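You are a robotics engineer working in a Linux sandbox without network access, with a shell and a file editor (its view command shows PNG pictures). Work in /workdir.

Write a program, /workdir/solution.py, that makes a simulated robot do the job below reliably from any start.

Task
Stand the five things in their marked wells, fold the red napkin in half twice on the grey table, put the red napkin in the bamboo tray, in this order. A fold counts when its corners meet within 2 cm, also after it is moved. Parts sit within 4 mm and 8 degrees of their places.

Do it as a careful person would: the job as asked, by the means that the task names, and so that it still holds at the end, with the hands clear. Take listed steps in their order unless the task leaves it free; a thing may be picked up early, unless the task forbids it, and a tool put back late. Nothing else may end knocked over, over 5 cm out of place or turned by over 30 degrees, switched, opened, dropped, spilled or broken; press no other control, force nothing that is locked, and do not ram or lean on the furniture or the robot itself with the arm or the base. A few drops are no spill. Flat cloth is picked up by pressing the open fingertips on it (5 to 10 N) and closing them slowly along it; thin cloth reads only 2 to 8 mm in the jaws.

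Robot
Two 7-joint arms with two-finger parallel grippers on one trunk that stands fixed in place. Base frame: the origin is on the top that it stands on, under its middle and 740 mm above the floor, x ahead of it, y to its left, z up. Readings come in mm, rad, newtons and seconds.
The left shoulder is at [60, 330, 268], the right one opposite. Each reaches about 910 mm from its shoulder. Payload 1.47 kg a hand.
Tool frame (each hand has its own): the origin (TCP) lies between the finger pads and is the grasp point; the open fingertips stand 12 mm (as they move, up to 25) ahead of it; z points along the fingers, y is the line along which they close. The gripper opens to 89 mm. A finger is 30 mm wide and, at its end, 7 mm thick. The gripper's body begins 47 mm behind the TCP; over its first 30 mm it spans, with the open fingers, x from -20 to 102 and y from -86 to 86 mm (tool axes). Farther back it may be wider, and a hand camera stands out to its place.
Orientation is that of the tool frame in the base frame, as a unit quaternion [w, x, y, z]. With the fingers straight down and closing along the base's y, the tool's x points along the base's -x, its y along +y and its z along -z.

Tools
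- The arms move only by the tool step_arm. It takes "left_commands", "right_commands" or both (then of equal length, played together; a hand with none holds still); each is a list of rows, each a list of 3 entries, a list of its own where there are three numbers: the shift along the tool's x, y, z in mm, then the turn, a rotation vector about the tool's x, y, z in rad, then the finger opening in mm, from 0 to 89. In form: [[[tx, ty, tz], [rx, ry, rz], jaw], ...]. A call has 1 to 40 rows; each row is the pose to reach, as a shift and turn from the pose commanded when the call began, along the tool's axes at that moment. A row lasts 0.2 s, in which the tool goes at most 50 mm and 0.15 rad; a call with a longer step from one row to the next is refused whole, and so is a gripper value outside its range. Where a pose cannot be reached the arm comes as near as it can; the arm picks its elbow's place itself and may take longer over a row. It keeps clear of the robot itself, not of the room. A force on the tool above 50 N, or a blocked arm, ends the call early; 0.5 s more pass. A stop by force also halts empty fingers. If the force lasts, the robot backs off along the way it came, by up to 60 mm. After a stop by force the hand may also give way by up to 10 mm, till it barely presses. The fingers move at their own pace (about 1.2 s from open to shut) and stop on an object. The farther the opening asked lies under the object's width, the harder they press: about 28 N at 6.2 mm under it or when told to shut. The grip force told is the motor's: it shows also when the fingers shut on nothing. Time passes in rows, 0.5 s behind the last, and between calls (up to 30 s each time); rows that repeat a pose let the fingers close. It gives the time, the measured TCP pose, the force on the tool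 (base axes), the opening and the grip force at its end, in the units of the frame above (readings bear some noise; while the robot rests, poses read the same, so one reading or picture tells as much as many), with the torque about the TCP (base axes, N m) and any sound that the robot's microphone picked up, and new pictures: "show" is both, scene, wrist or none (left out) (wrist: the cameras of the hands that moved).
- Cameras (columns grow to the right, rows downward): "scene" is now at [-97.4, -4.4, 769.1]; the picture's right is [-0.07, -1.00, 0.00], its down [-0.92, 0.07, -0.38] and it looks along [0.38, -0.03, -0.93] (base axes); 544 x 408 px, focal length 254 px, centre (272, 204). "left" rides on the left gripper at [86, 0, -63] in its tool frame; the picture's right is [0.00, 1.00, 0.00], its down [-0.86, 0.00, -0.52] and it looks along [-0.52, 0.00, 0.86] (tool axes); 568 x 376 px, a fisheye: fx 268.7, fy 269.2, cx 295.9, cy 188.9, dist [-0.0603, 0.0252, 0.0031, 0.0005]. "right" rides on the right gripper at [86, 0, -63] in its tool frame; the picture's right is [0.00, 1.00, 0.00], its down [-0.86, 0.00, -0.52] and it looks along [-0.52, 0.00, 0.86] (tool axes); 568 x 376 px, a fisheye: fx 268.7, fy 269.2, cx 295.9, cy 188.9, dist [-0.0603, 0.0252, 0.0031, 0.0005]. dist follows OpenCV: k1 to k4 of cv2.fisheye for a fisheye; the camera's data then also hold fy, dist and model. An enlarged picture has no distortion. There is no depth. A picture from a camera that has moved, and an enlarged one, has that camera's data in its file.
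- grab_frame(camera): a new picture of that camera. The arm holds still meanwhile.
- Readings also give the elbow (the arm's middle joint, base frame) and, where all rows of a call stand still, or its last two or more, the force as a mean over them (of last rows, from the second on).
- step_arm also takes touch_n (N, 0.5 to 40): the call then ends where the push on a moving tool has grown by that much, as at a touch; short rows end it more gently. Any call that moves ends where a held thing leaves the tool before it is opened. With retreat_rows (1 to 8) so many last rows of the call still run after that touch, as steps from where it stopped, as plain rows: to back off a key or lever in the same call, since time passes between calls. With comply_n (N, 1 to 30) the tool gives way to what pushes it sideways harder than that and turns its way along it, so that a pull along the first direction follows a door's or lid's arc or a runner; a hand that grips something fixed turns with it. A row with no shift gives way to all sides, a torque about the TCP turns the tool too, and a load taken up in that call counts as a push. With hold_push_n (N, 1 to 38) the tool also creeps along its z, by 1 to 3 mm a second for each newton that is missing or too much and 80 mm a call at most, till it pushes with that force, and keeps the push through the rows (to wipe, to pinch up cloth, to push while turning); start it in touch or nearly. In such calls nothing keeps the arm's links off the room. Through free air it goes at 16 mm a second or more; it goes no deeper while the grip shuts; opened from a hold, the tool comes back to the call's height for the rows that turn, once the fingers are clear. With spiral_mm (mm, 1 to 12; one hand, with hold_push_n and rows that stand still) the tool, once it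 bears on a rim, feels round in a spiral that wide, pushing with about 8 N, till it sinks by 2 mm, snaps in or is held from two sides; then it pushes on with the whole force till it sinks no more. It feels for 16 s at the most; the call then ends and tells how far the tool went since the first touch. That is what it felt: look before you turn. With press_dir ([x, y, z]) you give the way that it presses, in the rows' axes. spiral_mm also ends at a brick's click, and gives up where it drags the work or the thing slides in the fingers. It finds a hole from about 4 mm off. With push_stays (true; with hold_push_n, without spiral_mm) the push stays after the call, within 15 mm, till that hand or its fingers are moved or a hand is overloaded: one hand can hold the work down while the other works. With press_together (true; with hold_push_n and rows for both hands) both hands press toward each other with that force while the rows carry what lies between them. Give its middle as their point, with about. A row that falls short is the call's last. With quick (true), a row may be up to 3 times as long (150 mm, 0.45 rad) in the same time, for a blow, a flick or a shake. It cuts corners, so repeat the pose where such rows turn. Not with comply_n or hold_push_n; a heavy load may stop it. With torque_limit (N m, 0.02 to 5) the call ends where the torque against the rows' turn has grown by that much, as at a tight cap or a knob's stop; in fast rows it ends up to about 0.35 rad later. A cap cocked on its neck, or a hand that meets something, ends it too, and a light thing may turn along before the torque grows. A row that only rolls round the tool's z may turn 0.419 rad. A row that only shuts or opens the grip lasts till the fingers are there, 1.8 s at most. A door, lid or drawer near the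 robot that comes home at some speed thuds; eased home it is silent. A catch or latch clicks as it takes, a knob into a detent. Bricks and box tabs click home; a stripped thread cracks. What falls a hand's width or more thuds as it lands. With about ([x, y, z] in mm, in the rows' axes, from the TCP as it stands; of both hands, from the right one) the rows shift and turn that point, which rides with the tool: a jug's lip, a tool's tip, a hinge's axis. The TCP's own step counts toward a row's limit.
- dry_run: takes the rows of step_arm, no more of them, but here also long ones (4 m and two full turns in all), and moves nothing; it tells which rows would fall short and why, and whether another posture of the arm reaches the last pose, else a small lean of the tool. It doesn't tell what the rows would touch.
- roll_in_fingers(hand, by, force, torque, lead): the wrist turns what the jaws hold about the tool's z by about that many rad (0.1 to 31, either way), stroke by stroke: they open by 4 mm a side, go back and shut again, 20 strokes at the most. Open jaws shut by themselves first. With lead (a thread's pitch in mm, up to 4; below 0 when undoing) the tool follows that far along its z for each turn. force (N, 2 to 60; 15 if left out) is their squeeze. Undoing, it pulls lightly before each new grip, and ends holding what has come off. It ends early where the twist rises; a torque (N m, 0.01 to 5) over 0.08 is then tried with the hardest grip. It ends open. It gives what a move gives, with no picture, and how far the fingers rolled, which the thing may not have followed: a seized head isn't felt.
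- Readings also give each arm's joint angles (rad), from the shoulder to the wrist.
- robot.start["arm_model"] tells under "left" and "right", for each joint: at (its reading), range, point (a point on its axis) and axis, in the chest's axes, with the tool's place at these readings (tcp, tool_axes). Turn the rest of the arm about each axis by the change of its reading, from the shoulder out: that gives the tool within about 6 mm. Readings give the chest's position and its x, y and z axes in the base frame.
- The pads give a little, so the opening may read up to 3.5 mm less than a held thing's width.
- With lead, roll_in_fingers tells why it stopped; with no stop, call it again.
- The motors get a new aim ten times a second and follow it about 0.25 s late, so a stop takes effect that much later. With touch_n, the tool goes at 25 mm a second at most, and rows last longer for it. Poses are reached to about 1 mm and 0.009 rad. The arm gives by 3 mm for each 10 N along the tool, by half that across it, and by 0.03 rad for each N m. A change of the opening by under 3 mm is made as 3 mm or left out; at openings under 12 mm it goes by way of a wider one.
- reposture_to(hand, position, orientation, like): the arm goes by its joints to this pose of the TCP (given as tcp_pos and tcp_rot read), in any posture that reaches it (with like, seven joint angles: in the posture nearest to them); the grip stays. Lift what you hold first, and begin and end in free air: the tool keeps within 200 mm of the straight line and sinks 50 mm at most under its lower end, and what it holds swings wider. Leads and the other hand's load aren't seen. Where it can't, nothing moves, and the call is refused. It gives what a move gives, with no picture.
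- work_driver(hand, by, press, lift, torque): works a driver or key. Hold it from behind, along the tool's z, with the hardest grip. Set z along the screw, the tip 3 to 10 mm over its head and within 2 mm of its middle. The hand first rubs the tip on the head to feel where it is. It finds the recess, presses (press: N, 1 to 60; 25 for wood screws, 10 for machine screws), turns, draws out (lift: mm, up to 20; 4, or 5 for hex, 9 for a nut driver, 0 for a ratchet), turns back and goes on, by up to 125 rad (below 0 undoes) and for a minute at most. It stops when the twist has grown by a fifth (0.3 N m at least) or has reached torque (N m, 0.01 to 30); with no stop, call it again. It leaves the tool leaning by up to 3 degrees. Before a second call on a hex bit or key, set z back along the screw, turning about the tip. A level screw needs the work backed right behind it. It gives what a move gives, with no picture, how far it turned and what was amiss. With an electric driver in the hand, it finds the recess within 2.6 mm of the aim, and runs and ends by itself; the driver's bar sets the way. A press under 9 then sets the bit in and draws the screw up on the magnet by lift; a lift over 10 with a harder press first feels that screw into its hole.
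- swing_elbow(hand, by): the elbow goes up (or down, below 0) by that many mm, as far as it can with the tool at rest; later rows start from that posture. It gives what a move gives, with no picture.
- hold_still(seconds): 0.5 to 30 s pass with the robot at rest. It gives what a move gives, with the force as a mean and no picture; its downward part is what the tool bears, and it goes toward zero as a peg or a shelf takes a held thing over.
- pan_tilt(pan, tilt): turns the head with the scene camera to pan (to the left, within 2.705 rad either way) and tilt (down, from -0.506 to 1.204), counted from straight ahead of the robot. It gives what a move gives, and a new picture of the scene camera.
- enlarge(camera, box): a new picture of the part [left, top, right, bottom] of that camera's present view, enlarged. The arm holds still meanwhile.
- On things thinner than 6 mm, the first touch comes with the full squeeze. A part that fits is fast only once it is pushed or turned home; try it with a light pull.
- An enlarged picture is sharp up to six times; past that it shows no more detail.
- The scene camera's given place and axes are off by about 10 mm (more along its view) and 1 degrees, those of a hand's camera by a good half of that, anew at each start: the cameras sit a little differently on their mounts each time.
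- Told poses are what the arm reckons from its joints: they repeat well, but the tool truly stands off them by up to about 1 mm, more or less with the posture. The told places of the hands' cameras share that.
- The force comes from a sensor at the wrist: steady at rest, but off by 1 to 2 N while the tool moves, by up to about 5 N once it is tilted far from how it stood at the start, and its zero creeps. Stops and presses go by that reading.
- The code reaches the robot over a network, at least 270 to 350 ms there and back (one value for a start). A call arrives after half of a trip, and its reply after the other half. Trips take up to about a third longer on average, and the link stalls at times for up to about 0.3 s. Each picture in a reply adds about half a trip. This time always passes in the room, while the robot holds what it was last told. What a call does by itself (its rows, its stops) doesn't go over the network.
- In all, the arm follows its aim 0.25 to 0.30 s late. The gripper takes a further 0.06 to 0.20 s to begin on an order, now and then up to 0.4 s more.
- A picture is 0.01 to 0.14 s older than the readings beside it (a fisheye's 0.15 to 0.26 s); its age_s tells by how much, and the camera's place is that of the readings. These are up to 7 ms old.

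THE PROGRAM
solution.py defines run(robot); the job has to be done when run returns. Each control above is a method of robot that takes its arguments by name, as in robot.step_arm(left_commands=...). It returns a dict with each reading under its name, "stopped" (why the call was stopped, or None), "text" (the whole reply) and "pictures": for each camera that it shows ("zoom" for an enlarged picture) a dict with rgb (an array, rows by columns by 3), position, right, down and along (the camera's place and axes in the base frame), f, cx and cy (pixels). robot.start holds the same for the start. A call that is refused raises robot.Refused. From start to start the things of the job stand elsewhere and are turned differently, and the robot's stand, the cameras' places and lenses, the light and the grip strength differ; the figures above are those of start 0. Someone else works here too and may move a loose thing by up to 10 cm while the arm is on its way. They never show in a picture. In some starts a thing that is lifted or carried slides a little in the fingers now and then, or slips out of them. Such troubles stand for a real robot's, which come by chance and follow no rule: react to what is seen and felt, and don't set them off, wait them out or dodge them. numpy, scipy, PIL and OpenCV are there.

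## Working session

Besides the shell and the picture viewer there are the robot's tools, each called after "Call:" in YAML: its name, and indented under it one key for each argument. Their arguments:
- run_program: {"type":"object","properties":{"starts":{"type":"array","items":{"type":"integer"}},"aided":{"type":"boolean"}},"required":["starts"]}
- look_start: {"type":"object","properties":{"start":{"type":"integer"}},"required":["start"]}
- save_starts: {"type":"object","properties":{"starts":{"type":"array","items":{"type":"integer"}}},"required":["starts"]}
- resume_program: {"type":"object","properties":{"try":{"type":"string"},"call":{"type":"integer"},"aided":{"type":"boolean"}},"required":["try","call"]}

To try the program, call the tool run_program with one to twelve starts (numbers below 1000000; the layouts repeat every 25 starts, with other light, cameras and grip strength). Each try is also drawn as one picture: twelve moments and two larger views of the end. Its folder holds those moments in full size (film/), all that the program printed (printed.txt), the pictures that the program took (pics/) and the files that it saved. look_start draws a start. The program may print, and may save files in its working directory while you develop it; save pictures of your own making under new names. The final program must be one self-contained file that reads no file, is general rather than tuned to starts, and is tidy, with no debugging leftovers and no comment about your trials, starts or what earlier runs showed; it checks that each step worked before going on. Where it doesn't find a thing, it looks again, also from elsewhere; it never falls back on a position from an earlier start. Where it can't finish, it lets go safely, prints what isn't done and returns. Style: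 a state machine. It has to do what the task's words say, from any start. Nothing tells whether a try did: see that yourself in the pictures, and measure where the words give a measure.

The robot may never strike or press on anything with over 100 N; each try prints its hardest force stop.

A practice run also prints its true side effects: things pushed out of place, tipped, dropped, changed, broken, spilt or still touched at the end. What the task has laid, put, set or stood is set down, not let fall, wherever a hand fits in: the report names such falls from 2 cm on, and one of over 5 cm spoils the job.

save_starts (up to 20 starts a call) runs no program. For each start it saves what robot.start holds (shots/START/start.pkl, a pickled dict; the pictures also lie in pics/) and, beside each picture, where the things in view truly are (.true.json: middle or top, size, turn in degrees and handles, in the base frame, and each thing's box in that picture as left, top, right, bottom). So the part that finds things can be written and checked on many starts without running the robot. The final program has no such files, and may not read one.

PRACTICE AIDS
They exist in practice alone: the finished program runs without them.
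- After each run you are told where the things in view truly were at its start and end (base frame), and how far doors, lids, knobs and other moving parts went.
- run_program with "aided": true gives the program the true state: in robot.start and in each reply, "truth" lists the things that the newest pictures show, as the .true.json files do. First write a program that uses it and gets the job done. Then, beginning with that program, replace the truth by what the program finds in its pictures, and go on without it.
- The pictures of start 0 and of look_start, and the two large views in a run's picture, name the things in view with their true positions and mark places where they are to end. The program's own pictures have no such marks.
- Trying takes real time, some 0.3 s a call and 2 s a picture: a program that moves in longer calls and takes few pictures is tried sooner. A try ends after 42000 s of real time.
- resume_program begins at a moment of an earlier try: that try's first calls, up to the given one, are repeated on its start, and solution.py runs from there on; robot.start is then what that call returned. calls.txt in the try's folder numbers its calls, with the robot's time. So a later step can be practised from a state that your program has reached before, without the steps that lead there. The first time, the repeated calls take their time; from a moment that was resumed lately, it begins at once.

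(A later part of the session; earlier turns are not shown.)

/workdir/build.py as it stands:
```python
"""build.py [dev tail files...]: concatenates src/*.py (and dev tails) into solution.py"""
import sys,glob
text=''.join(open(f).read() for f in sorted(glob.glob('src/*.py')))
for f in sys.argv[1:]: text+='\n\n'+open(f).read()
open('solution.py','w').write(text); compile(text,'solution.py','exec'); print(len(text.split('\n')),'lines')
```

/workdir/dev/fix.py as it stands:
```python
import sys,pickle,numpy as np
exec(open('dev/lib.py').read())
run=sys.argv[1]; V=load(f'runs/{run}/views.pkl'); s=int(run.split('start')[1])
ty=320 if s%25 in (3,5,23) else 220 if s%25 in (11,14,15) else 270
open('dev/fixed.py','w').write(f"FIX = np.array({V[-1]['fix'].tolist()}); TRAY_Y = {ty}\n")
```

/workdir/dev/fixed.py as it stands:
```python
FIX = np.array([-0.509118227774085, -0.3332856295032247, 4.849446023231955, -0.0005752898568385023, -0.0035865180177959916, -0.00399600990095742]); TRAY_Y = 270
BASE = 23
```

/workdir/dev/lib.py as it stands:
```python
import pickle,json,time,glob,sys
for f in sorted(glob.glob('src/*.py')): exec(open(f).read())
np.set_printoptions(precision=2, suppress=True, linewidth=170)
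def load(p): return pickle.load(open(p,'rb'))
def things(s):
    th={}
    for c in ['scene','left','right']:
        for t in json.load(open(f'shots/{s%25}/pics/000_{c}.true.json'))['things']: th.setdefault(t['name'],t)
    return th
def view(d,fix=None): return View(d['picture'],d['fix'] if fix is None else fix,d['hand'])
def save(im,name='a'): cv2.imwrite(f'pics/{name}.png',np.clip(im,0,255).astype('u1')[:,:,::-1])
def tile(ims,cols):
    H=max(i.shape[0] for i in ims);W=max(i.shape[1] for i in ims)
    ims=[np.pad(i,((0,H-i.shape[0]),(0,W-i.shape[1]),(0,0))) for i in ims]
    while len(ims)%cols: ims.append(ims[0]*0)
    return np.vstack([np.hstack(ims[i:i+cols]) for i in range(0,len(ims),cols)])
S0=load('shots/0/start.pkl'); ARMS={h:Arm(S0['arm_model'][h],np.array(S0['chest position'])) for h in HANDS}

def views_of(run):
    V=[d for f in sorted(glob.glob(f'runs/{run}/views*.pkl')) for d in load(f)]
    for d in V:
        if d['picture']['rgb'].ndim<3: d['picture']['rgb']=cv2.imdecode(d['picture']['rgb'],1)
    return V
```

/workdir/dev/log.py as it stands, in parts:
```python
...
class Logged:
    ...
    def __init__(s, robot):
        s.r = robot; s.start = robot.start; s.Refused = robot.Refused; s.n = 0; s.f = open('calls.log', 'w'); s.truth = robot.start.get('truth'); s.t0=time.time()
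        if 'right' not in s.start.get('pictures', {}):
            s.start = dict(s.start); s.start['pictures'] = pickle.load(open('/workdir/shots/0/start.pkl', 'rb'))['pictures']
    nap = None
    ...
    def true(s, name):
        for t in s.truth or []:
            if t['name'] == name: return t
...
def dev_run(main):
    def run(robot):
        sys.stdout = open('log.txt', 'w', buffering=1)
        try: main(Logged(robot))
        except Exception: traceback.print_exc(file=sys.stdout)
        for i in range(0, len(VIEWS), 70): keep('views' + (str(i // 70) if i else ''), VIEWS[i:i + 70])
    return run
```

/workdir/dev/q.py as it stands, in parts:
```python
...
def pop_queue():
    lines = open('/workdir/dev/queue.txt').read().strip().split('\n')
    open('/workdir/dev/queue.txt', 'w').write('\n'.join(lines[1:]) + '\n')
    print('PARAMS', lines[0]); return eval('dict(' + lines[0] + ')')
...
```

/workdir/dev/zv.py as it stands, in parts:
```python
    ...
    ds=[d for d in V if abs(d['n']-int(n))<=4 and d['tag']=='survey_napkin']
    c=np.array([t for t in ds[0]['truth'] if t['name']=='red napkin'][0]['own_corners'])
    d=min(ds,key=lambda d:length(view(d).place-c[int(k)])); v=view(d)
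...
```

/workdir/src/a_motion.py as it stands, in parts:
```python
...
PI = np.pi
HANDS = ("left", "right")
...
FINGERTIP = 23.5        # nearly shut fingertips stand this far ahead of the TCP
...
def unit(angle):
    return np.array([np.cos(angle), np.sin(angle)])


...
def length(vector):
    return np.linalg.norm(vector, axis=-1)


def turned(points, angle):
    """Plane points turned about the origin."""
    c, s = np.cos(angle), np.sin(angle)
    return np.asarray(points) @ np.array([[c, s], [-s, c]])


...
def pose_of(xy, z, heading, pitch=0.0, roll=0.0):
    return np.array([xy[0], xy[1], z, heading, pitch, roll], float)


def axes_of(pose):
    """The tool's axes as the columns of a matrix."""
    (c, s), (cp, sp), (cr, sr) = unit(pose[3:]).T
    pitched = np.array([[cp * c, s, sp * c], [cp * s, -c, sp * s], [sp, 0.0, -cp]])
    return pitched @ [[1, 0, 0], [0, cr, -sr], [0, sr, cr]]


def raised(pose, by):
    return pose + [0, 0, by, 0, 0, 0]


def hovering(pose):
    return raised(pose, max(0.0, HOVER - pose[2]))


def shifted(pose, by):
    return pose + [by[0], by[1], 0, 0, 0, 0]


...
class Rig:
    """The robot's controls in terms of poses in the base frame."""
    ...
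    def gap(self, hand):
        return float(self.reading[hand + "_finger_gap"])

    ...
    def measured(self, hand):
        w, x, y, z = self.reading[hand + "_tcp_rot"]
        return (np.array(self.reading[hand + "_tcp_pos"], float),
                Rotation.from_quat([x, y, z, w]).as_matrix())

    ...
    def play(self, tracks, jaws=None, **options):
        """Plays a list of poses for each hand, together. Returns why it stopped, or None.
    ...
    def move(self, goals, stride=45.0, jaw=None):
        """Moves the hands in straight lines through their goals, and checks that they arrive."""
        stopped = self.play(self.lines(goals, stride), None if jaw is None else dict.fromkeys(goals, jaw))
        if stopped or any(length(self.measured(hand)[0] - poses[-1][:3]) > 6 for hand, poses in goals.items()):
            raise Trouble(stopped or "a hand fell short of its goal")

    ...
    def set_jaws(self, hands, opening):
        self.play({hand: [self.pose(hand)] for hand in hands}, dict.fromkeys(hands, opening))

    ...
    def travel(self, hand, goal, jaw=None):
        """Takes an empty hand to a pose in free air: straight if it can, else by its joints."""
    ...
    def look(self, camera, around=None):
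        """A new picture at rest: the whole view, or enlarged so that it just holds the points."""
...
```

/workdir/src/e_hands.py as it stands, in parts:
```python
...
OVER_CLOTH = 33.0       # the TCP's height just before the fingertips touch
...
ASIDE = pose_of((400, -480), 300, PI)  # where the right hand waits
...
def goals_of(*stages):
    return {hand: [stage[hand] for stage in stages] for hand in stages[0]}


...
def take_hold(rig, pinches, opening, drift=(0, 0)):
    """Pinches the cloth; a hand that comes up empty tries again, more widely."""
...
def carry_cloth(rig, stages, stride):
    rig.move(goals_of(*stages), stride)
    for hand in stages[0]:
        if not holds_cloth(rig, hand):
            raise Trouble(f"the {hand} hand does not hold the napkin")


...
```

```bash
cd /workdir; cat runs/041_start0/log.txt | cut -c1-260 | sed -n 1,200p | tail -90; cat runs/041_start0/calls.txt | sed -n 165,215p | cut -c1-200; nproc; df -h . | tail -1
```

```text
   feel True [([195.4, 156.2, 64.0], 5.0, [0.3, 0.3, 0.3])]
STATE check_seat 226.0 call 125
   top SALT 5.0 [-1.38 -0.64]
STATE survey_napkin 228.4 call 128
   TRUE [[302, -93, 1], [224, -34, 17], [289, 75, 1], [430, -140, 3]] 0.32 top 53.0 max 257.0
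   square [[192, -75], [434, -154], [452, 9], [311, 86]] sides [201. 254. 165. 160.] stray 37.7
STATE spread 243.4 call 138
   pinch (32.0, (0, 0)) {'left': ([311.0, 57.0], -1.6, 'corner', 2, 29), 'right': ([423.0, -116.0], 6.1, 'corner', 3, 24)}
   pinched [1.6, 1.6]
   feel True [([188.6, -270.1, 350.4], 0.4, [2.0, 0.0, -1.3]), ([450.2, -272.0, 349.4], -0.6, [-2.5, -0.1, -0.1])]
STATE survey_napkin 289.3 call 151
   TRUE [[481, -223, 3], [151, -229, 1], [139, 93, 11], [463, 101, 1]] 0.95 top 13.0 max 466.0
   square [[136, 89], [152, -230], [485, -227], [464, 100]] sides [328. 319. 334. 327.] stray 4.9
STATE fold_once 307.1 call 161
   pinch (36, (0, 0)) {'left': ([159.0, -64.0], 0.0, 'corner', 2, 158), 'right': ([461.0, -58.0], 0.0, 'corner', 3, 159)}
   pinched [2.0, 2.4]
STATE survey_napkin 353.8 call 175
   TRUE [[487, 58, 1], [153, 59, 1], [149, 59, 9], [480, 59, 2]] 0.49 top 10.0 max 338.0
   square [[148, 60], [152, -107], [486, -103], [485, 63]] sides [337. 167. 334. 166.] stray 3.8
STATE fold_again 366.4 call 180
   pinch (46.0, array([0., 0.])) {'right': ([319.0, -89.0], 4.7, 'corner', 3, 219)}
   pinched [2.0]
   pinch (46.0, array([0., 0.])) {'left': ([317.0, 45.0], 1.6, 'corner', 3, 164)}
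   pinched [2.4]
STATE survey_napkin 420.1 call 198
   TRUE [[314, -51, 1], [200, -109, 1], [267, 63, 7], [269, 42, 1]] 0.33 top 34.0 max 185.0
   square [[192, -179], [424, -105], [429, 55], [278, 59]] sides [253. 244. 160. 151.] stray 56.0
   TRUE [[314, -51, 1], [200, -109, 1], [267, 63, 7], [269, 42, 1]] 0.33 top 34.0 max 185.0
   square [[192, -179], [424, -105], [429, 55], [278, 59]] sides [253. 244. 160. 152.] stray 56.2
STATE spread 448.0 call 212
   pinch (32.0, (0, 0)) {'left': ([291.0, 45.0], -1.6, 'corner', 3, 22), 'right': ([411.0, -78.0], 6.1, 'corner', 0, 100)}
   pinched [1.6, 2.0]
   feel True [([247.4, -272.4, 346.3], -3.7, [5.5, 0.1, -1.2]), ([396.7, -272.0, 350.2], 0.2, [-6.2, -0.5, 0.2])]
Trouble: a hand fell short of its goal
STATE recover 484.8 call 223
STATE lay_down 484.8 call 223
   feel False [([252.2, 71.2, 38.5], 0.5, [5.7, -0.9, 0.7]), ([391.3, 77.2, 39.2], 1.2, [-5.6, -0.6, 0.5])]
STATE locate_tray 491.5 call 227
STATE survey_napkin 499.9 call 231
   TRUE [[487, -94, 2], [426, -124, 4], [230, 73, 6], [479, -75, 8]] 0.27 top 42.0 max 307.0
   square [[228, 68], [429, -121], [505, -67], [447, 85]] sides [220. 276.  94. 162.] stray 17.9
STATE spread 513.9 call 240
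   pinch (32.0, (0, 0)) {'left': ([250.0, 60.0], 0.4, 'corner', 2, 24), 'right': ([419.0, -98.0], 4.0, 'corner', 1, 27)}
   pinched [2.0, 1.6]
   feel True [([190.2, 101.9, 350.2], 0.2, [2.4, -1.1, -0.4]), ([446.2, 101.2, 351.2], 1.2, [-2.4, 0.0, -0.1])]
STATE survey_napkin 557.0 call 252
   TRUE [[476, -12, 1], [443, -253, 1], [157, -268, 3], [168, 57, 15]] 0.85 top 22.0 max 415.0
   square [[144, -257], [471, -243], [490, 21], [159, 67]] sides [325. 327. 265. 334.] stray 21.4
STATE spread 581.4 call 263
   pinch (32.0, (0, 0)) {'left': ([180.0, 43.0], -1.6, 'corner', 3, 18), 'right': ([461.0, 5.0], 4.7, 'corner', 0, 23)}
   pinched [2.0, 4.8]
   feel True [([181.9, -270.3, 348.9], -1.1, [1.7, 0.6, -1.3]), ([457.4, -269.2, 350.7], 0.7, [-2.9, -0.1, 0.0])]
STATE survey_napkin 648.0 call 284
   TRUE [[471, 73, 10], [517, -180, -4], [194, -233, 7], [165, 82, 10]] 0.89 top 17.0 max 439.0
   square [[159, 101], [187, -239], [519, -191], [480, 89]] sides [321. 341. 335. 283.] stray 15.9
STATE spread 670.6 call 295
   pinch (32.0, (0, 0)) {'left': ([181.0, 77.0], -1.7, 'corner', 3, 17), 'right': ([434.0, 76.0], 4.6, 'corner', 0, 37)}
   pinched [2.0, 3.2]
   feel True [([193.6, -269.6, 350.6], 0.6, [1.2, 0.2, -0.9]), ([442.7, -271.3, 350.0], 0.0, [-2.1, -0.3, 0.0])]
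STATE survey_napkin 717.4 call 308
   TRUE [[489, 70, 1], [515, -195, -3], [192, -233, 7], [172, 81, 9]] 0.92 top 16.0 max 440.0
   square [[167, 99], [183, -238], [515, -207], [495, 92]] sides [328. 338. 333. 299.] stray 6.9
STATE spread 739.2 call 319
   pinch (32.0, (0, 0)) {'left': ([185.0, 83.0], -1.6, 'corner', 3, 14), 'right': ([467.0, 75.0], -1.4, 'corner', 0, 22)}
   pinched [4.8, 2.8]
   feel True [([180.6, -271.8, 348.0], -2.0, [1.5, -0.1, -1.5]), ([460.2, -273.5, 349.9], -0.1, [-2.5, -0.1, -0.4])]
STATE survey_napkin 785.8 call 332
   TRUE [[470, 54, 2], [456, -143, 7], [200, -235, 6], [169, 84, 9]] 0.89 top 17.0 max 396.0
   square [[163, 99], [197, -243], [509, -191], [496, 96]] sides [333. 343. 316. 287.] stray 36.8
STATE fold_once 806.8 call 343
   pinch (36, (0, 0)) {'left': ([331.0, 87.0], -1.5, 'corner', 0, 142), 'right': ([363.0, -202.0], -1.5, 'corner', 1, 110)}
   pinched [2.0, 2.0]
STATE survey_napkin 844.5 call 356
   TRUE [[177, 54, 2], [467, 60, 1], [484, 56, 1], [154, 58, 1]] 0.5 top 22.0 max 330.0
   square [[147, 61], [153, -106], [482, -100], [482, 66]] sides [335. 166. 329. 166.] stray 10.7
STATE fold_again 857.0 call 361
   pinch (46.0, array([0., 0.])) {'right': ([317.0, -87.0], 4.7, 'corner', 0, 198)}
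   pinched [4.0]
   pinch (46.0, array([0., 0.])) {'left': ([314.0, 47.0], 1.6, 'corner', 0, 138)}
   pinched [3.2]
STATE survey_napkin 916.7 call 379
   TRUE [[283, 61, 5], [303, 46, 7], [267, 57, 1], [268, 64, 1]] 0.25 top 24.0 max 40.0
   square [[259, -101], [428, -102], [431, 64], [265, 67]] sides [168. 169. 166. 166.] stray 7.3
STATE stow 932.2 call 384
   pinch (40, array([-22.  ,   0.38])) {'left': ([422.0, 48.0], 1.6, 'corner', 1, 119), 'right': ([420.0, -86.0], 4.7, 'corner', 1, 177)}
   pinched [2.0, 3.2]
STATE check_tray 970.4 call 397
   TRUE [[257, 310, 6], [274, 301, 11], [287, 168, 6], [284, 184, 6]] 0.25 top 53.0 max 145.0
   square [[262, 320], [263, 153], [436, 177], [419, 334]] sides [158. 167. 175. 158.] stray 9.0
The job is done.
165 322.0 s step_arm
166 322.3 s dry_run
167 323.6 s hold_still
168 324.0 s grab_frame
169 326.2 s step_arm
170 341.3 s step_arm
171 342.3 s step_arm
172 346.2 s step_arm
173 349.8 s step_arm
174 351.5 s step_arm
175 353.8 s step_arm
176 358.7 s reposture_to
177 363.6 s step_arm
178 365.1 s step_arm
179 366.4 s hold_still
180 366.8 s grab_frame
181 373.9 s reposture_to
182 375.7 s step_arm
183 381.7 s reposture_to
184 383.1 s step_arm
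185 383.5 s dry_run
186 384.8 s hold_still
187 385.1 s grab_frame
188 387.3 s step_arm
189 393.4 s step_arm
190 394.4 s step_arm
191 395.5 s step_arm
192 397.4 s step_arm
193 407.6 s step_arm
194 408.7 s step_arm
195 412.4 s step_arm
196 416.1 s step_arm
197 417.7 s step_arm
198 420.1 s step_arm
199 425.9 s reposture_to
200 432.2 s reposture_to
201 434.1 s step_arm
202 435.4 s hold_still
203 435.8 s grab_frame
204 438.5 s step_arm
205 439.8 s hold_still
206 440.2 s grab_frame
207 442.9 s step_arm
208 444.2 s hold_still
209 444.6 s grab_frame
210 446.7 s step_arm
211 448.0 s hold_still
212 448.4 s grab_frame
213 454.0 s reposture_to
214 455.9 s step_arm
215 458.5 s reposture_to
2
/dev/vda        252G  2.4G   79G   3% /
```

View /workdir/runs/041_start0/film.png

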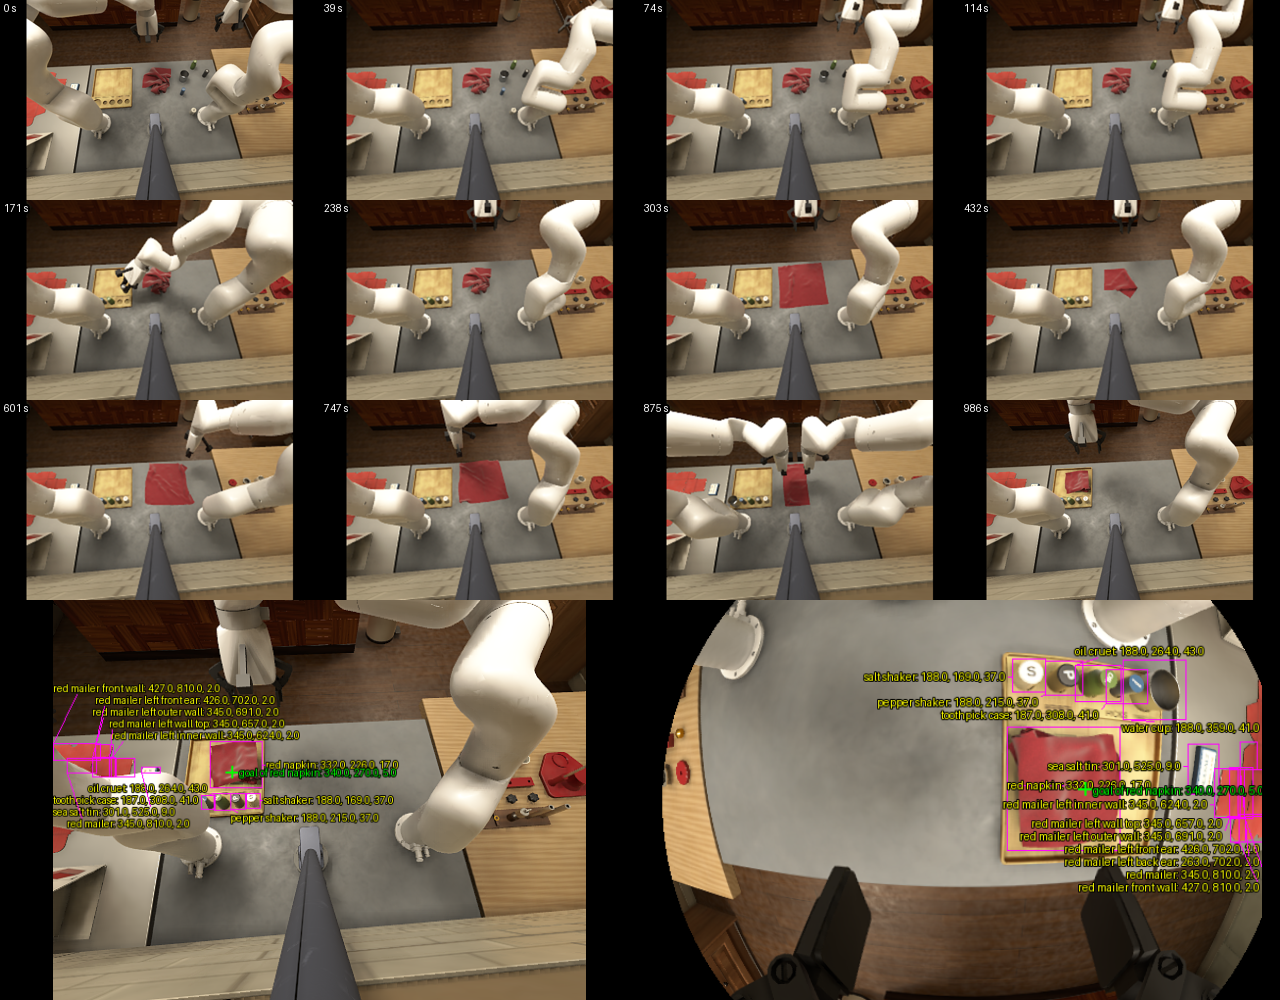

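```bash
cd /workdir; cat > dev/x.py <<'EOF'
# dev: runs the first line of dev/queue.txt as code
def corners_now(rig, what):
    rig.robot.grab_frame(camera='scene'); t = rig.robot.true('red napkin'); c = np.array(t['own_corners'])
    print('  ', what, c.astype(int).tolist(), 'top', t['top_z'], 'max', length(c[:, None] - c).max().round(), 'gaps', [rig.gap(h) for h in HANDS], 'call', rig.robot.n); return c
def tips_view(rig, hand, tag, r=45):
    rig.tag = tag; p = rig.pose(hand); m = p[:3] + 15 * axes_of(p)[:, 2]
    return rig.look(hand, m + np.array([[a, b, c] for a in (-r / 2, r / 2) for b in (-r, r) for c in (-r / 2, r / 2)]) @ axes_of(p).T)
def edge_pose(place, inward, heading, opening, inside, roll, pitch=0.0):
    side = np.sign(np.sin(inward - heading))
    pose = pose_of(np.array(place) + (inside - opening / 2) * unit(inward), OVER_CLOTH, heading, pitch, side * roll)
    return shifted(pose, -FINGERTIP * axes_of(pose)[:2, 2])
def edge_grip(rig, hand, place, inward, heading, opening=40, inside=30, roll=0.06, force=8, pin=1.0, pitch=0.0, shots=False, go=True):
    pose = edge_pose(place, inward, heading, opening, inside, roll, pitch)
    if go: rig.travel(hand, raised(pose, 60), opening)
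    rig.move({hand: [raised(pose, 20), pose]}, 35, opening)
    openings = np.r_[[opening] * 7, np.linspace(opening, 0, int(opening / 5) + 1)[1:], 0]
    start = rig.pose(hand); poses = [shifted(start, pin * (opening - now) / 2 * unit(inward)) for now in openings]
    if shots:
        for a, b in ((0, 7), (7, 7 + int(opening / 10)), (7 + int(opening / 10), len(openings))):
            z = rig.pose(hand)[2]
            rig.play({hand: [np.r_[p[:2], z, p[3:]] for p in poses[a:b]]}, {hand: openings[a:b]}, hold_push_n=force); tips_view(rig, hand, 'closing')
    else: rig.play({hand: poses}, {hand: openings}, hold_push_n=force)
    z = rig.measured(hand)[0][2]
    rig.play({hand: [raised(rig.pose(hand), 14)]}); rig.aim[hand] = rig.measured(hand)
    print('   edge grip', hand, place, dict(opening=opening, inside=inside, roll=roll, force=force, pin=pin, pitch=pitch), 'z', z, 'gap', rig.gap(hand))
def main(robot):
    lines = open('/workdir/dev/queue.txt').read().strip().split('\n')
    open('/workdir/dev/queue.txt', 'w').write('\n'.join(lines[1:]) + '\n')
    print('CODE', lines[0])
    rig = Rig(robot); rig.fix['right'] = FIX; rig.tag = 'nap'
    exec(lines[0], dict(globals(), rig=rig))
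run = dev_run(main)
EOF
cat > dev/y.py <<'EOF'
def trial(rig, hand, place, inward, heading, **k):
    edge_grip(rig, hand, place, inward, heading, **k)
    rig.move({hand: [raised(rig.pose(hand), 18)]}); tips_view(rig, hand, 'lifted', 60); print('   lifted gap', rig.gap(hand))
    p = rig.pose(hand); back = shifted(pose_of(p, OVER_CLOTH + 4, p[3]), -22 * unit(inward))
    rig.move({hand: [back]}); rig.set_jaws([hand], 30); rig.move({hand: [raised(shifted(back, -15 * unit(inward)), 40)]})
EOF
cat > dev/queue.txt <<'EOF'
rig.travel('right', ASIDE); trial(rig,'left',(318,61),-PI/2,0.0,shots=True); trial(rig,'left',(420,62),-PI/2,0.0,roll=0.0,shots=True); trial(rig,'left',(225,60),-PI/2,0.0,roll=0.14,shots=True); corners_now(rig,'end')
EOF
cat > dev/vw.py <<'EOF'
"""vw.py RUN[:tagfilter] ... : tiles saved views"""
import sys
exec(open('dev/lib.py').read())
ims=[]; cols=4; W=320
for a in sys.argv[1:]:
    if a.startswith('cols='): cols=int(a[5:]); continue
    if a.startswith('w='): W=int(a[2:]); continue
    run,*f=a.split(':')
    for d in views_of(run):
        if f and not any(x==d['tag'] or x==str(d['n']) for x in f): continue
        im=np.ascontiguousarray(d['picture']['rgb']).astype('u1'); im=cv2.resize(im,(W,int(im.shape[0]*W/im.shape[1])),interpolation=cv2.INTER_AREA)
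        im=(255*(im/255.)**0.7).astype('u1')
        cv2.putText(im,f"{run.replace('_start',' s')} {d['n']} {d['tag']}",(3,12),0,0.4,(255,255,0),1); ims.append(im)
save(tile(ims,cols))
EOF
python3 dev/fix.py 041_start0; python3 build.py dev/log.py dev/fixed.py dev/y.py dev/x.py
```

```text
1596 lines
```

Call:
resume_program:
  try: "041_start0"
  call: 180
  aided: true

```text
start 0: the program ran to its end; ended at 385 s after 5 calls; force stops 0; side effects: none; picture: runs/042_start0/film.png
truly, at the start (base frame, mm): salt shaker middle [89.0, -233.0, 32.0], turned -155.0 degrees; pepper shaker middle [356.0, -372.0, 32.0], turned -31.0 degrees; oil cruet middle [430.0, -299.0, 38.0], turned -31.0 degrees; toothpick case middle [225.0, -190.0, 36.0], turned 85.0 degrees; water cup middle [337.0, -213.0, 36.0], turned -119.0 degrees; red napkin middle [321.0, -45.0, 18.0], its own corners [[302.0, -93.0, 1.0], [224.0, -34.0, 17.0], [289.0, 75.0, 1.0], [430.0, -140.0, 3.0]], 32% lying open; grey table top [153.0, -15.0, 0.0], turned -90.0 degrees; taste tray top [341.0, 270.0, 5.0], turned 90.0 degrees; hand grip middle [285.0, -560.0, 6.0], turned 90.0 degrees; bamboo tray middle [301.0, 270.0, 10.0], turned 90.0 degrees; seed catcher middle [285.0, -655.0, 10.0], turned 90.0 degrees; cap nut middle [195.0, -555.0, 9.0], turned -90.0 degrees
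truly, at the end (base frame, mm): salt shaker middle [188.0, 169.0, 37.0], turned 92.0 degrees; pepper shaker middle [188.0, 215.0, 37.0], turned 9.0 degrees; oil cruet middle [188.0, 264.0, 43.0], turned -28.0 degrees; toothpick case middle [187.0, 308.0, 41.0], turned 60.0 degrees; water cup middle [188.0, 359.0, 41.0], turned -111.0 degrees; red napkin middle [318.0, -17.0, 1.0], its own corners [[487.0, 58.0, 1.0], [153.0, 59.0, 1.0], [149.0, 59.0, 9.0], [480.0, 59.0, 2.0]], 49% lying open; grey table top [153.0, -15.0, 0.0], turned -90.0 degrees; taste tray top [340.0, 270.0, 5.0], turned 90.0 degrees; bamboo tray middle [300.0, 270.0, 10.0], turned 90.0 degrees; hand grip middle [285.0, -560.0, 6.0], turned 90.0 degrees; seed catcher middle [285.0, -655.0, 10.0], turned 90.0 degrees; cap nut middle [195.0, -555.0, 9.0], turned -90.0 degrees; crossbar middle [205.0, -685.0, 9.0], turned 90.0 degrees; juice cup middle [285.0, -745.0, 20.0], turned 90.0 degrees; washer middle [85.0, -551.0, 17.0], turned 90.0 degrees; star nut middle [148.0, -675.0, 9.0], turned -90.0 degrees
truly, parts that move: red mailer left inner wall turns from 90 (shut) to 0 (open) degrees: 0 at the start, 0 to 0 on the way, 0 at the end; red mailer left front ear turns from 90 (shut) to 0 (open) degrees: -0 at the start, -0 to -0 on the way, -0 at the end; red mailer left lid wing turns from 90 (shut) to 0 (open) degrees: 0 at the start, 0 to 0 on the way, 0 at the end; red mailer back wall turns from 90 (shut) to 0 (open) degrees: -0 at the start, -0 to -0 on the way, -0 at the end; red mailer lid turns from 90 (shut) to 0 (open) degrees: -0 at the start, -0 to -0 on the way, -0 at the end; red mailer tuck flap turns from 90 (shut) to 0 (open) degrees: -0 at the start, -0 to -0 on the way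, -0 at the end; red mailer left wall top turns from 90 (shut) to 0 (open) degrees: 0 at the start, 0 to 0 on the way, 0 at the end; red mailer left outer wall turns from 90 (shut) to 0 (open) degrees: -0 at the start, -0 to -0 on the way, -0 at the end
```

```bash
cd /workdir; cat runs/042_start0/log.txt runs/042_start0/calls.log | cut -c1-250
```

```text
CODE rig.travel('right', ASIDE); trial(rig,'left',(318,61),-PI/2,0.0,shots=True); trial(rig,'left',(420,62),-PI/2,0.0,roll=0.0,shots=True); trial(rig,'left',(225,60),-PI/2,0.0,roll=0.14,shots=True); corners_now(rig,'end')
Traceback (most recent call last):
  File "solution.py", line 1548, in run
    try: main(Logged(robot))
         ~~~~^^^^^^^^^^^^^^^
  File "solution.py", line 1594, in main
    exec(lines[0], dict(globals(), rig=rig))
    ~~~~^^^^^^^^^^^^^^^^^^^^^^^^^^^^^^^^^^^^
  File "<string>", line 1, in <module>
  File "solution.py", line 1558, in trial
    edge_grip(rig, hand, place, inward, heading, **k)
    ~~~~~~~~~^^^^^^^^^^^^^^^^^^^^^^^^^^^^^^^^^^^^^^^^
  File "solution.py", line 1584, in edge_grip
    rig.play({hand: [np.r_[p[:2], z, p[3:]] for p in poses[a:b]]}, {hand: openings[a:b]}, hold_push_n=force); tips_view(rig, hand, 'closing')
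                                                                                                              ~~~~~~~~~^^^^^^^^^^^^^^^^^^^^^^
  File "solution.py", line 1570, in tips_view
    return rig.look(hand, m + np.array([[a, b, c] for a in (-r / 2, r / 2) for b in (-r, r) for c in (-r / 2, r / 2)]) @ axes_of(p).T)
           ~~~~~~~~^^^^^^^^^^^^^^^^^^^^^^^^^^^^^^^^^^^^^^^^^^^^^^^^^^^^^^^^^^^^^^^^^^^^^^^^^^^^^^^^^^^^^^^^^^^^^^^^^^^^^^^^^^^^^^^^^^^
  File "solution.py", line 1541, in look_logged
    v = _look(self, camera, around)
  File "solution.py", line 384, in look
    whole = self.foreseen(camera)
  File "solution.py", line 396, in foreseen
    picture = dict(self.robot.start["pictures"][camera])
                   ~~~~~~~~~~~~~~~~~~~~~~~~~~~~^^^^^^^^
KeyError: 'left'
1 reposture_to {'hand': 'right', 'position': [399.50294409104123, -479.7807143431447, 300.0352433280912]} real 16 t=374.1 |r [399.5, -479.5, 300.2] F[0.2, 0.0, -0.3] gap 88.8 gf 0.0 None
2 step_arm {'left_commands': 14} real 26 t=378.6 |l [320.4, 53.6, 91.3] F[-0.1, -0.8, 0.0] gap 40.0 gf 0.0 None
3 step_arm {'left_commands': 3} real 30 t=380.8 |l [319.4, 52.9, 31.5] F[0.3, -1.0, 0.0] gap 40.0 gf 0.2 None
4 step_arm {'left_commands': 7, 'hold_push_n': 8} real 39 t=383.1 |l [319.6, 52.3, 25.4] F[-1.7, 1.9, 8.7] gap 40.8 gf 2.1 None
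5 hold_still {'seconds': 0.5} real 43 t=384.4  None
```

```bash
cd /workdir; python3 - <<'EOF'
s=open('dev/log.py').read()
s=s.replace("if 'right' not in s.start.get('pictures', {}):","if len(s.start.get('pictures', {})) < 3:").replace("s.start['pictures'] = pickle.load(open('/workdir/shots/0/start.pkl', 'rb'))['pictures']","s.start['pictures'] = dict(pickle.load(open('/workdir/shots/0/start.pkl', 'rb'))['pictures'], **s.start.get('pictures', {}))")
open('dev/log.py','w').write(s)
EOF
cat > dev/queue.txt <<'EOF'
rig.travel('right', ASIDE); trial(rig,'left',(318,61),-PI/2,0.0,shots=True); trial(rig,'left',(420,62),-PI/2,0.0,roll=0.0,shots=True); trial(rig,'left',(235,60),-PI/2,0.0,roll=0.14,shots=True); corners_now(rig,'end')
EOF
python3 build.py dev/log.py dev/fixed.py dev/y.py dev/x.py
```

```text
1596 lines
```

Call:
resume_program:
  try: "041_start0"
  call: 180
  aided: true

```text
start 0: the program ran to its end; ended at 446 s after 56 calls; force stops 0; side effects: none; picture: runs/043_start0/film.png
truly, at the start (base frame, mm): salt shaker middle [89.0, -233.0, 32.0], turned -155.0 degrees; pepper shaker middle [356.0, -372.0, 32.0], turned -31.0 degrees; oil cruet middle [430.0, -299.0, 38.0], turned -31.0 degrees; toothpick case middle [225.0, -190.0, 36.0], turned 85.0 degrees; water cup middle [337.0, -213.0, 36.0], turned -119.0 degrees; red napkin middle [321.0, -45.0, 18.0], its own corners [[302.0, -93.0, 1.0], [224.0, -34.0, 17.0], [289.0, 75.0, 1.0], [430.0, -140.0, 3.0]], 32% lying open; grey table top [153.0, -15.0, 0.0], turned -90.0 degrees; taste tray top [341.0, 270.0, 5.0], turned 90.0 degrees; hand grip middle [285.0, -560.0, 6.0], turned 90.0 degrees; bamboo tray middle [301.0, 270.0, 10.0], turned 90.0 degrees; seed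 catcher middle [285.0, -655.0, 10.0], turned 90.0 degrees; cap nut middle [195.0, -555.0, 9.0], turned -90.0 degrees
truly, at the end (base frame, mm): salt shaker middle [188.0, 169.0, 37.0], turned 92.0 degrees; pepper shaker middle [188.0, 215.0, 37.0], turned 9.0 degrees; oil cruet middle [188.0, 264.0, 43.0], turned -28.0 degrees; toothpick case middle [187.0, 308.0, 41.0], turned 60.0 degrees; water cup middle [188.0, 359.0, 41.0], turned -111.0 degrees; red napkin middle [321.0, -11.0, 3.0], its own corners [[450.0, 91.0, 1.0], [146.0, 34.0, 1.0], [147.0, 34.0, 8.0], [454.0, 96.0, 2.0]], 48% lying open; grey table top [153.0, -15.0, 0.0], turned -90.0 degrees; taste tray top [340.0, 270.0, 5.0], turned 90.0 degrees; bamboo tray middle [300.0, 270.0, 10.0], turned 90.0 degrees; hand grip middle [285.0, -560.0, 6.0], turned 90.0 degrees; seed catcher middle [285.0, -655.0, 10.0], turned 90.0 degrees; cap nut middle [195.0, -555.0, 9.0], turned -90.0 degrees; crossbar middle [205.0, -685.0, 9.0], turned 90.0 degrees; juice cup middle [285.0, -745.0, 20.0], turned 90.0 degrees; washer middle [85.0, -551.0, 17.0], turned 90.0 degrees; star nut middle [148.0, -675.0, 9.0], turned -90.0 degrees
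truly, parts that move: red mailer left inner wall turns from 90 (shut) to 0 (open) degrees: 0 at the start, 0 to 0 on the way, 0 at the end; red mailer left wall top turns from 90 (shut) to 0 (open) degrees: 0 at the start, 0 to 0 on the way, 0 at the end; red mailer left outer wall turns from 90 (shut) to 0 (open) degrees: -0 at the start, -0 to -0 on the way, -0 at the end; red mailer left front ear turns from 90 (shut) to 0 (open) degrees: -0 at the start, -0 to -0 on the way, -0 at the end; red mailer left back ear turns from 90 (shut) to 0 (open) degrees: 0 at the start, 0 to 0 on the way, 0 at the end; red mailer front wall turns from 90 (shut) to 0 (open) degrees: 0 at the start, 0 to 0 on the way, 0 at the end
```

```bash
cd /workdir; cat runs/043_start0/log.txt | cut -c1-250; grep hold_push runs/043_start0/calls.log | cut -c1-200; python3 dev/vw.py 043_start0 w=380
```

```text
CODE rig.travel('right', ASIDE); trial(rig,'left',(318,61),-PI/2,0.0,shots=True); trial(rig,'left',(420,62),-PI/2,0.0,roll=0.0,shots=True); trial(rig,'left',(235,60),-PI/2,0.0,roll=0.14,shots=True); corners_now(rig,'end')
   edge grip left (318, 61) {'opening': 40, 'inside': 30, 'roll': 0.06, 'force': 8, 'pin': 1.0, 'pitch': 0.0} z 26.2 gap 4.0
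   lifted gap 4.0
   edge grip left (420, 62) {'opening': 40, 'inside': 30, 'roll': 0.0, 'force': 8, 'pin': 1.0, 'pitch': 0.0} z 26.6 gap 2.4
   lifted gap 2.4
   edge grip left (235, 60) {'opening': 40, 'inside': 30, 'roll': 0.14, 'force': 8, 'pin': 1.0, 'pitch': 0.0} z 26.5 gap 0.0
   lifted gap 0.0
   end [[450, 91, 1], [146, 34, 1], [147, 34, 8], [454, 96, 2]] top 22.0 max 314.0 gaps [30.0, 88.8] call 56
4 step_arm {'left_commands': 7, 'hold_push_n': 8} real 32 t=381.7 |l [320.6, 52.3, 25.2] F[-1.8, 1.6, 8.7] gap 40.8 gf 1.7 None
7 step_arm {'left_commands': 4, 'hold_push_n': 8} real 45 t=385.2 |l [321.6, 41.5, 26.2] F[0.3, 1.6, 7.4] gap 19.6 gf 1.4 None
10 step_arm {'left_commands': 5, 'hold_push_n': 8} real 85 t=389.0 |l [321.9, 31.3, 26.2] F[0.3, 1.4, 8.2] gap 4.4 gf 3.7 None
22 step_arm {'left_commands': 7, 'hold_push_n': 8} real 189 t=405.3 |l [421.2, 51.6, 25.8] F[-0.9, 0.8, 8.3] gap 40.4 gf 1.0 None
25 step_arm {'left_commands': 4, 'hold_push_n': 8} real 213 t=408.9 |l [422.4, 41.7, 27.0] F[0.1, 1.1, 7.9] gap 18.8 gf 0.7 None
28 step_arm {'left_commands': 5, 'hold_push_n': 8} real 250 t=413.1 |l [422.3, 31.3, 26.6] F[0.4, -0.1, 7.3] gap 2.4 gf 28.0 None
40 step_arm {'left_commands': 7, 'hold_push_n': 8} real 346 t=428.3 |l [236.3, 51.2, 28.1] F[-0.2, 1.0, 6.7] gap 40.0 gf 0.8 None
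43 step_arm {'left_commands': 4, 'hold_push_n': 8} real 376 t=432.4 |l [236.7, 41.2, 26.0] F[-0.2, 1.0, 5.7] gap 19.2 gf 0.4 None
46 step_arm {'left_commands': 5, 'hold_push_n': 8} real 404 t=436.1 |l [236.8, 30.2, 26.5] F[-0.3, 1.7, 9.6] gap 0.0 gf 0.7 None
```

View /workdir/pics/a.png

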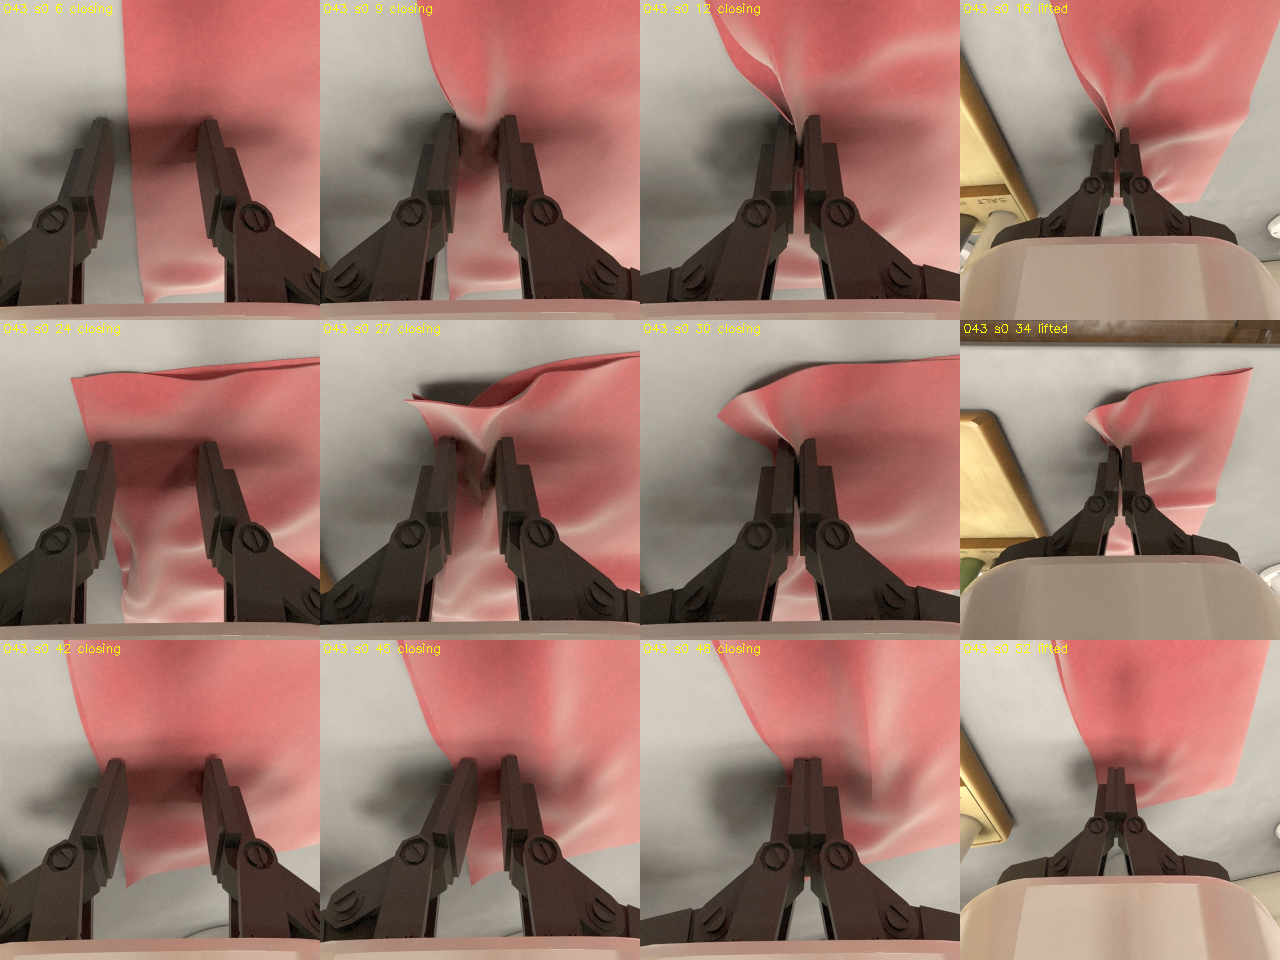

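```bash
cd /workdir; cat > dev/y.py <<'EOF'
def swung(xy, z, heading, swing):
    return pose_of(xy, z, heading, *turned(np.array(swing, float), -heading))
def fold2(rig, M=(318, 61), O=(318, -105), back=13, head=0.0, roll=0.045, inside=28, opening=38, lean=0.5, splay=0.3, oopen=36, out=10, drag=45, end=425, aside=22, wide=20, low=37, **k):
    M, O = np.array(M, float), np.array(O, float)
    rig.travel('right', ASIDE)
    edge_grip(rig, 'left', M - (back, 0), -PI / 2, head, opening, inside, roll, **k)
    p = rig.pose('left'); rig.move({'left': [swung(p[:2] + (0, out), p[2] + 3, head, (0, -splay))]})
    pin = swung(O + (0, 18), OVER_CLOTH, -PI / 2, (0, 0.1))
    rig.travel('right', hovering(pin), oopen); take_hold(rig, {'right': pin}, oopen)
    corners_now(rig, 'pinched')
    xy = {h: rig.pose(h)[:2] for h in HANDS}; heads = {'left': head, 'right': -PI / 2}; side = {'left': -splay, 'right': 0.1}
    drop = 150; run = drop + drag; x0 = O[0]; start = end - run
    def stage(x, z, l=0.0): return {h: swung(xy[h] + (x - x0, 0), z, heads[h], (-l, side[h])) for h in HANDS}
    up = [stage(x0 + s * (start - x0), 48 + r * drop) for s, r in ((0, 0.2), (0, 0.5), (0.08, 0.8), (0.3, 1), (0.65, 1), (1, 1))]
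    carry_cloth(rig, up, 25); rig.tag = 'hanging'; rig.look('right'); corners_now(rig, 'hanging')
    carry_cloth(rig, [stage(start + a, z, lean * a / run) for a, z in ((0.45 * drag, drop + 24), (drag + 25, drop - 5), (run - 25, 55), (run, low))], 25)
    rig.tag = 'down'; rig.look('left'); corners_now(rig, 'down')
    rig.set_jaws(HANDS, 26)
    poses = {'left': shifted(rig.pose('left'), (0, wide)), 'right': shifted(rig.pose('right'), (aside, 0))}
    rig.move(goals_of({h: raised(p, 12) for h, p in poses.items()}, {h: raised(p, 70) for h, p in poses.items()}), 35)
    rig.move({'left': [pose_of(poses['left'][:2] + (0, 150), 200, head)], 'right': [pose_of((400, -20), 200, -PI / 2)]})
    rig.tag = 'laid'; rig.look('right'); corners_now(rig, 'LAID')
EOF
cat > dev/queue.txt <<'EOF'
fold2(rig)
EOF
python3 build.py dev/log.py dev/fixed.py dev/y.py dev/x.py
```

```text
1613 lines
```

Call:
resume_program:
  try: "041_start0"
  call: 180
  aided: true

```text
start 0: the program ran to its end; ended at 420 s after 26 calls; force stops 0; side effects: none; picture: runs/044_start0/film.png
truly, at the start (base frame, mm): salt shaker middle [89.0, -233.0, 32.0], turned -155.0 degrees; pepper shaker middle [356.0, -372.0, 32.0], turned -31.0 degrees; oil cruet middle [430.0, -299.0, 38.0], turned -31.0 degrees; toothpick case middle [225.0, -190.0, 36.0], turned 85.0 degrees; water cup middle [337.0, -213.0, 36.0], turned -119.0 degrees; red napkin middle [321.0, -45.0, 18.0], its own corners [[302.0, -93.0, 1.0], [224.0, -34.0, 17.0], [289.0, 75.0, 1.0], [430.0, -140.0, 3.0]], 32% lying open; grey table top [153.0, -15.0, 0.0], turned -90.0 degrees; taste tray top [341.0, 270.0, 5.0], turned 90.0 degrees; hand grip middle [285.0, -560.0, 6.0], turned 90.0 degrees;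 bamboo tray middle [301.0, 270.0, 10.0], turned 90.0 degrees; seed catcher middle [285.0, -655.0, 10.0], turned 90.0 degrees; cap nut middle [195.0, -555.0, 9.0], turned -90.0 degrees
truly, at the end (base frame, mm): salt shaker middle [188.0, 169.0, 37.0], turned 92.0 degrees; pepper shaker middle [188.0, 215.0, 37.0], turned 9.0 degrees; oil cruet middle [188.0, 264.0, 43.0], turned -28.0 degrees; toothpick case middle [187.0, 308.0, 41.0], turned 60.0 degrees; water cup middle [188.0, 359.0, 41.0], turned -111.0 degrees; red napkin middle [343.0, -16.0, 7.0], its own corners [[249.0, 44.0, 1.0], [265.0, 67.0, 1.0], [291.0, 84.0, 5.0], [281.0, 59.0, 1.0]], 26% lying open; grey table top [153.0, -15.0, 0.0], turned -90.0 degrees; taste tray top [340.0, 270.0, 5.0], turned 90.0 degrees; bamboo tray middle [300.0, 270.0, 10.0], turned 90.0 degrees; sea salt tin middle [301.0, 525.0, 9.0], turned 176.0 degrees
truly, parts that move: red mailer left inner wall turns from 90 (shut) to 0 (open) degrees: 0 at the start, 0 to 0 on the way, 0 at the end; red mailer left wall top turns from 90 (shut) to 0 (open) degrees: 0 at the start, 0 to 0 on the way, 0 at the end; red mailer left outer wall turns from 90 (shut) to 0 (open) degrees: -0 at the start, -0 to -0 on the way, -0 at the end; red mailer left front ear turns from 90 (shut) to 0 (open) degrees: -0 at the start, -0 to -0 on the way, -0 at the end; red mailer left back ear turns from 90 (shut) to 0 (open) degrees: 0 at the start, 0 to 0 on the way, 0 at the end; red mailer front wall turns from 90 (shut) to 0 (open) degrees: 0 at the start, 0 to 0 on the way, 0 at the end
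```

```bash
cd /workdir; cat runs/044_start0/log.txt | cut -c1-250; cat runs/044_start0/calls.log | cut -c1-220; python3 dev/vw.py 044_start0 w=560 cols=2
```

```text
CODE fold2(rig)
   edge grip left [305.  61.] {'opening': 38, 'inside': 28, 'roll': 0.045, 'force': 8, 'pin': 1.0, 'pitch': 0.0} z 26.1 gap 3.6
   pinched [[466, 64, 1], [163, 60, 1], [171, 64, 7], [464, 61, 2]] top 34.0 max 303.0 gaps [3.6, 2.8] call 12
   hanging [[251, 45, 9], [192, 80, 68], [174, 98, 97], [252, 58, 28]] top 192.0 max 128.0 gaps [3.6, 2.8] call 16
   down [[249, 45, 1], [267, 68, 1], [290, 83, 4], [282, 59, 1]] top 46.0 max 56.0 gaps [3.6, 2.8] call 20
   LAID [[249, 44, 1], [265, 67, 1], [291, 84, 5], [281, 59, 1]] top 46.0 max 58.0 gaps [25.6, 25.6] call 26
1 reposture_to {'hand': 'right', 'position': [399.50294409104123, -479.7807143431447, 300.0352433280912]} real 17 t=374.1 |r [399.5, -479.8, 300.0] F[0.2, 0.0, -0.3] gap 88.8 gf 0.0 None
2 reposture_to {'hand': 'left', 'position': [304.9942132839062, 53.070173209883265, 92.9490382048111]} real 26 t=378.3 |l [304.7, 52.9, 92.9] F[0.5, -1.1, -0.2] gap 26.0 gf 0.1 None
3 step_arm {'left_commands': 1} real 29 t=379.8 |l [304.9, 53.1, 93.0] F[0.5, -1.0, -0.1] gap 38.0 gf 0.0 None
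4 step_arm {'left_commands': 3} real 32 t=381.2 |l [305.1, 53.6, 33.0] F[0.6, -1.1, -0.2] gap 38.0 gf 0.1 None
5 step_arm {'left_commands': 15, 'hold_push_n': 8} real 62 t=385.1 |l [306.8, 33.3, 26.1] F[0.5, 1.4, 8.9] gap 4.0 gf 4.4 None
6 step_arm {'left_commands': 1} real 73 t=386.2 |l [304.8, 33.5, 36.3] F[0.2, -0.8, -0.1] gap 3.6 gf 3.1 None
7 step_arm {'left_commands': 2} real 83 t=387.5 |l [304.9, 44.1, 40.1] F[-0.5, -0.2, -0.6] gap 3.6 gf 2.3 None
8 step_arm {'right_commands': 12} real 114 t=390.7 |r [317.7, -86.0, 169.8] F[0.1, 0.1, 0.0] gap 35.6 gf 0.0 None
9 step_arm {'right_commands': 5} real 132 t=392.6 |r [317.7, -86.6, 33.2] F[0.0, 0.0, 0.1] gap 35.6 gf 0.0 None
10 step_arm {'right_commands': 15, 'hold_push_n': 8.0} real 201 t=398.7 |r [319.1, -84.4, 27.3] F[0.7, 1.7, 5.8] gap 2.8 gf 27.7 None
11 step_arm {'right_commands': 1} real 216 t=399.7 |r [317.0, -85.6, 37.8] F[0.1, 0.5, -0.1] gap 2.8 gf 27.5 None
12 grab_frame {'camera': 'scene'} real 221
13 step_arm {'left_commands': 12, 'right_commands': 12} real 271 t=403.6 |l [216.6, 44.5, 198.0] F[-0.3, -1.6, -0.7] gap 3.6 gf 3.2 |r [228.7, -85.5, 197.9] F[0.1, 0.8, -0.1] gap 2.8 gf 27.9 None
14 hold_still {'seconds': 0.5} real 285 t=405.0  None
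15 grab_frame {'camera': 'right'} real 291
16 grab_frame {'camera': 'scene'} real 297
17 step_arm {'left_commands': 13, 'right_commands': 13} real 348 t=409.5 |l [412.4, 44.0, 37.8] F[-0.7, -0.3, 0.1] gap 3.6 gf 3.4 |r [424.6, -85.8, 37.3] F[-0.5, 1.1, 0.1] gap 2.8 gf 28.1 None
18 hold_still {'seconds': 0.5} real 367 t=410.9  None
19 grab_frame {'camera': 'left'} real 374
20 grab_frame {'camera': 'scene'} real 384
21 step_arm {'left_commands': 1, 'right_commands': 1} real 403 t=413.6 |l [412.0, 44.0, 37.8] F[-0.9, 0.5, -0.5] gap 25.6 gf 0.0 |r [424.5, -85.7, 37.2] F[-0.1, 0.2, 0.1] gap 25.6 gf 0.0 None
22 step_arm {'left_commands': 3, 'right_commands': 3} real 415 t=415.0 |l [411.4, 64.4, 108.3] F[-0.8, 0.2, -0.4] gap 25.6 gf 0.0 |r [445.4, -85.4, 107.7] F[-0.1, 0.0, 0.0] gap 25.6 gf 0.1 None
23 step_arm {'left_commands': 5, 'right_commands': 5} real 420 t=417.0 |l [411.1, 214.9, 200.4] F[0.3, -0.6, 0.1] gap 25.6 gf 0.1 |r [399.8, -19.4, 200.3] F[0.3, 0.3, 0.1] gap 25.6 gf 0.1 None
24 hold_still {'seconds': 0.5} real 423 t=418.4  None
25 grab_frame {'camera': 'right'} real 425
26 grab_frame {'camera': 'scene'} real 426
```

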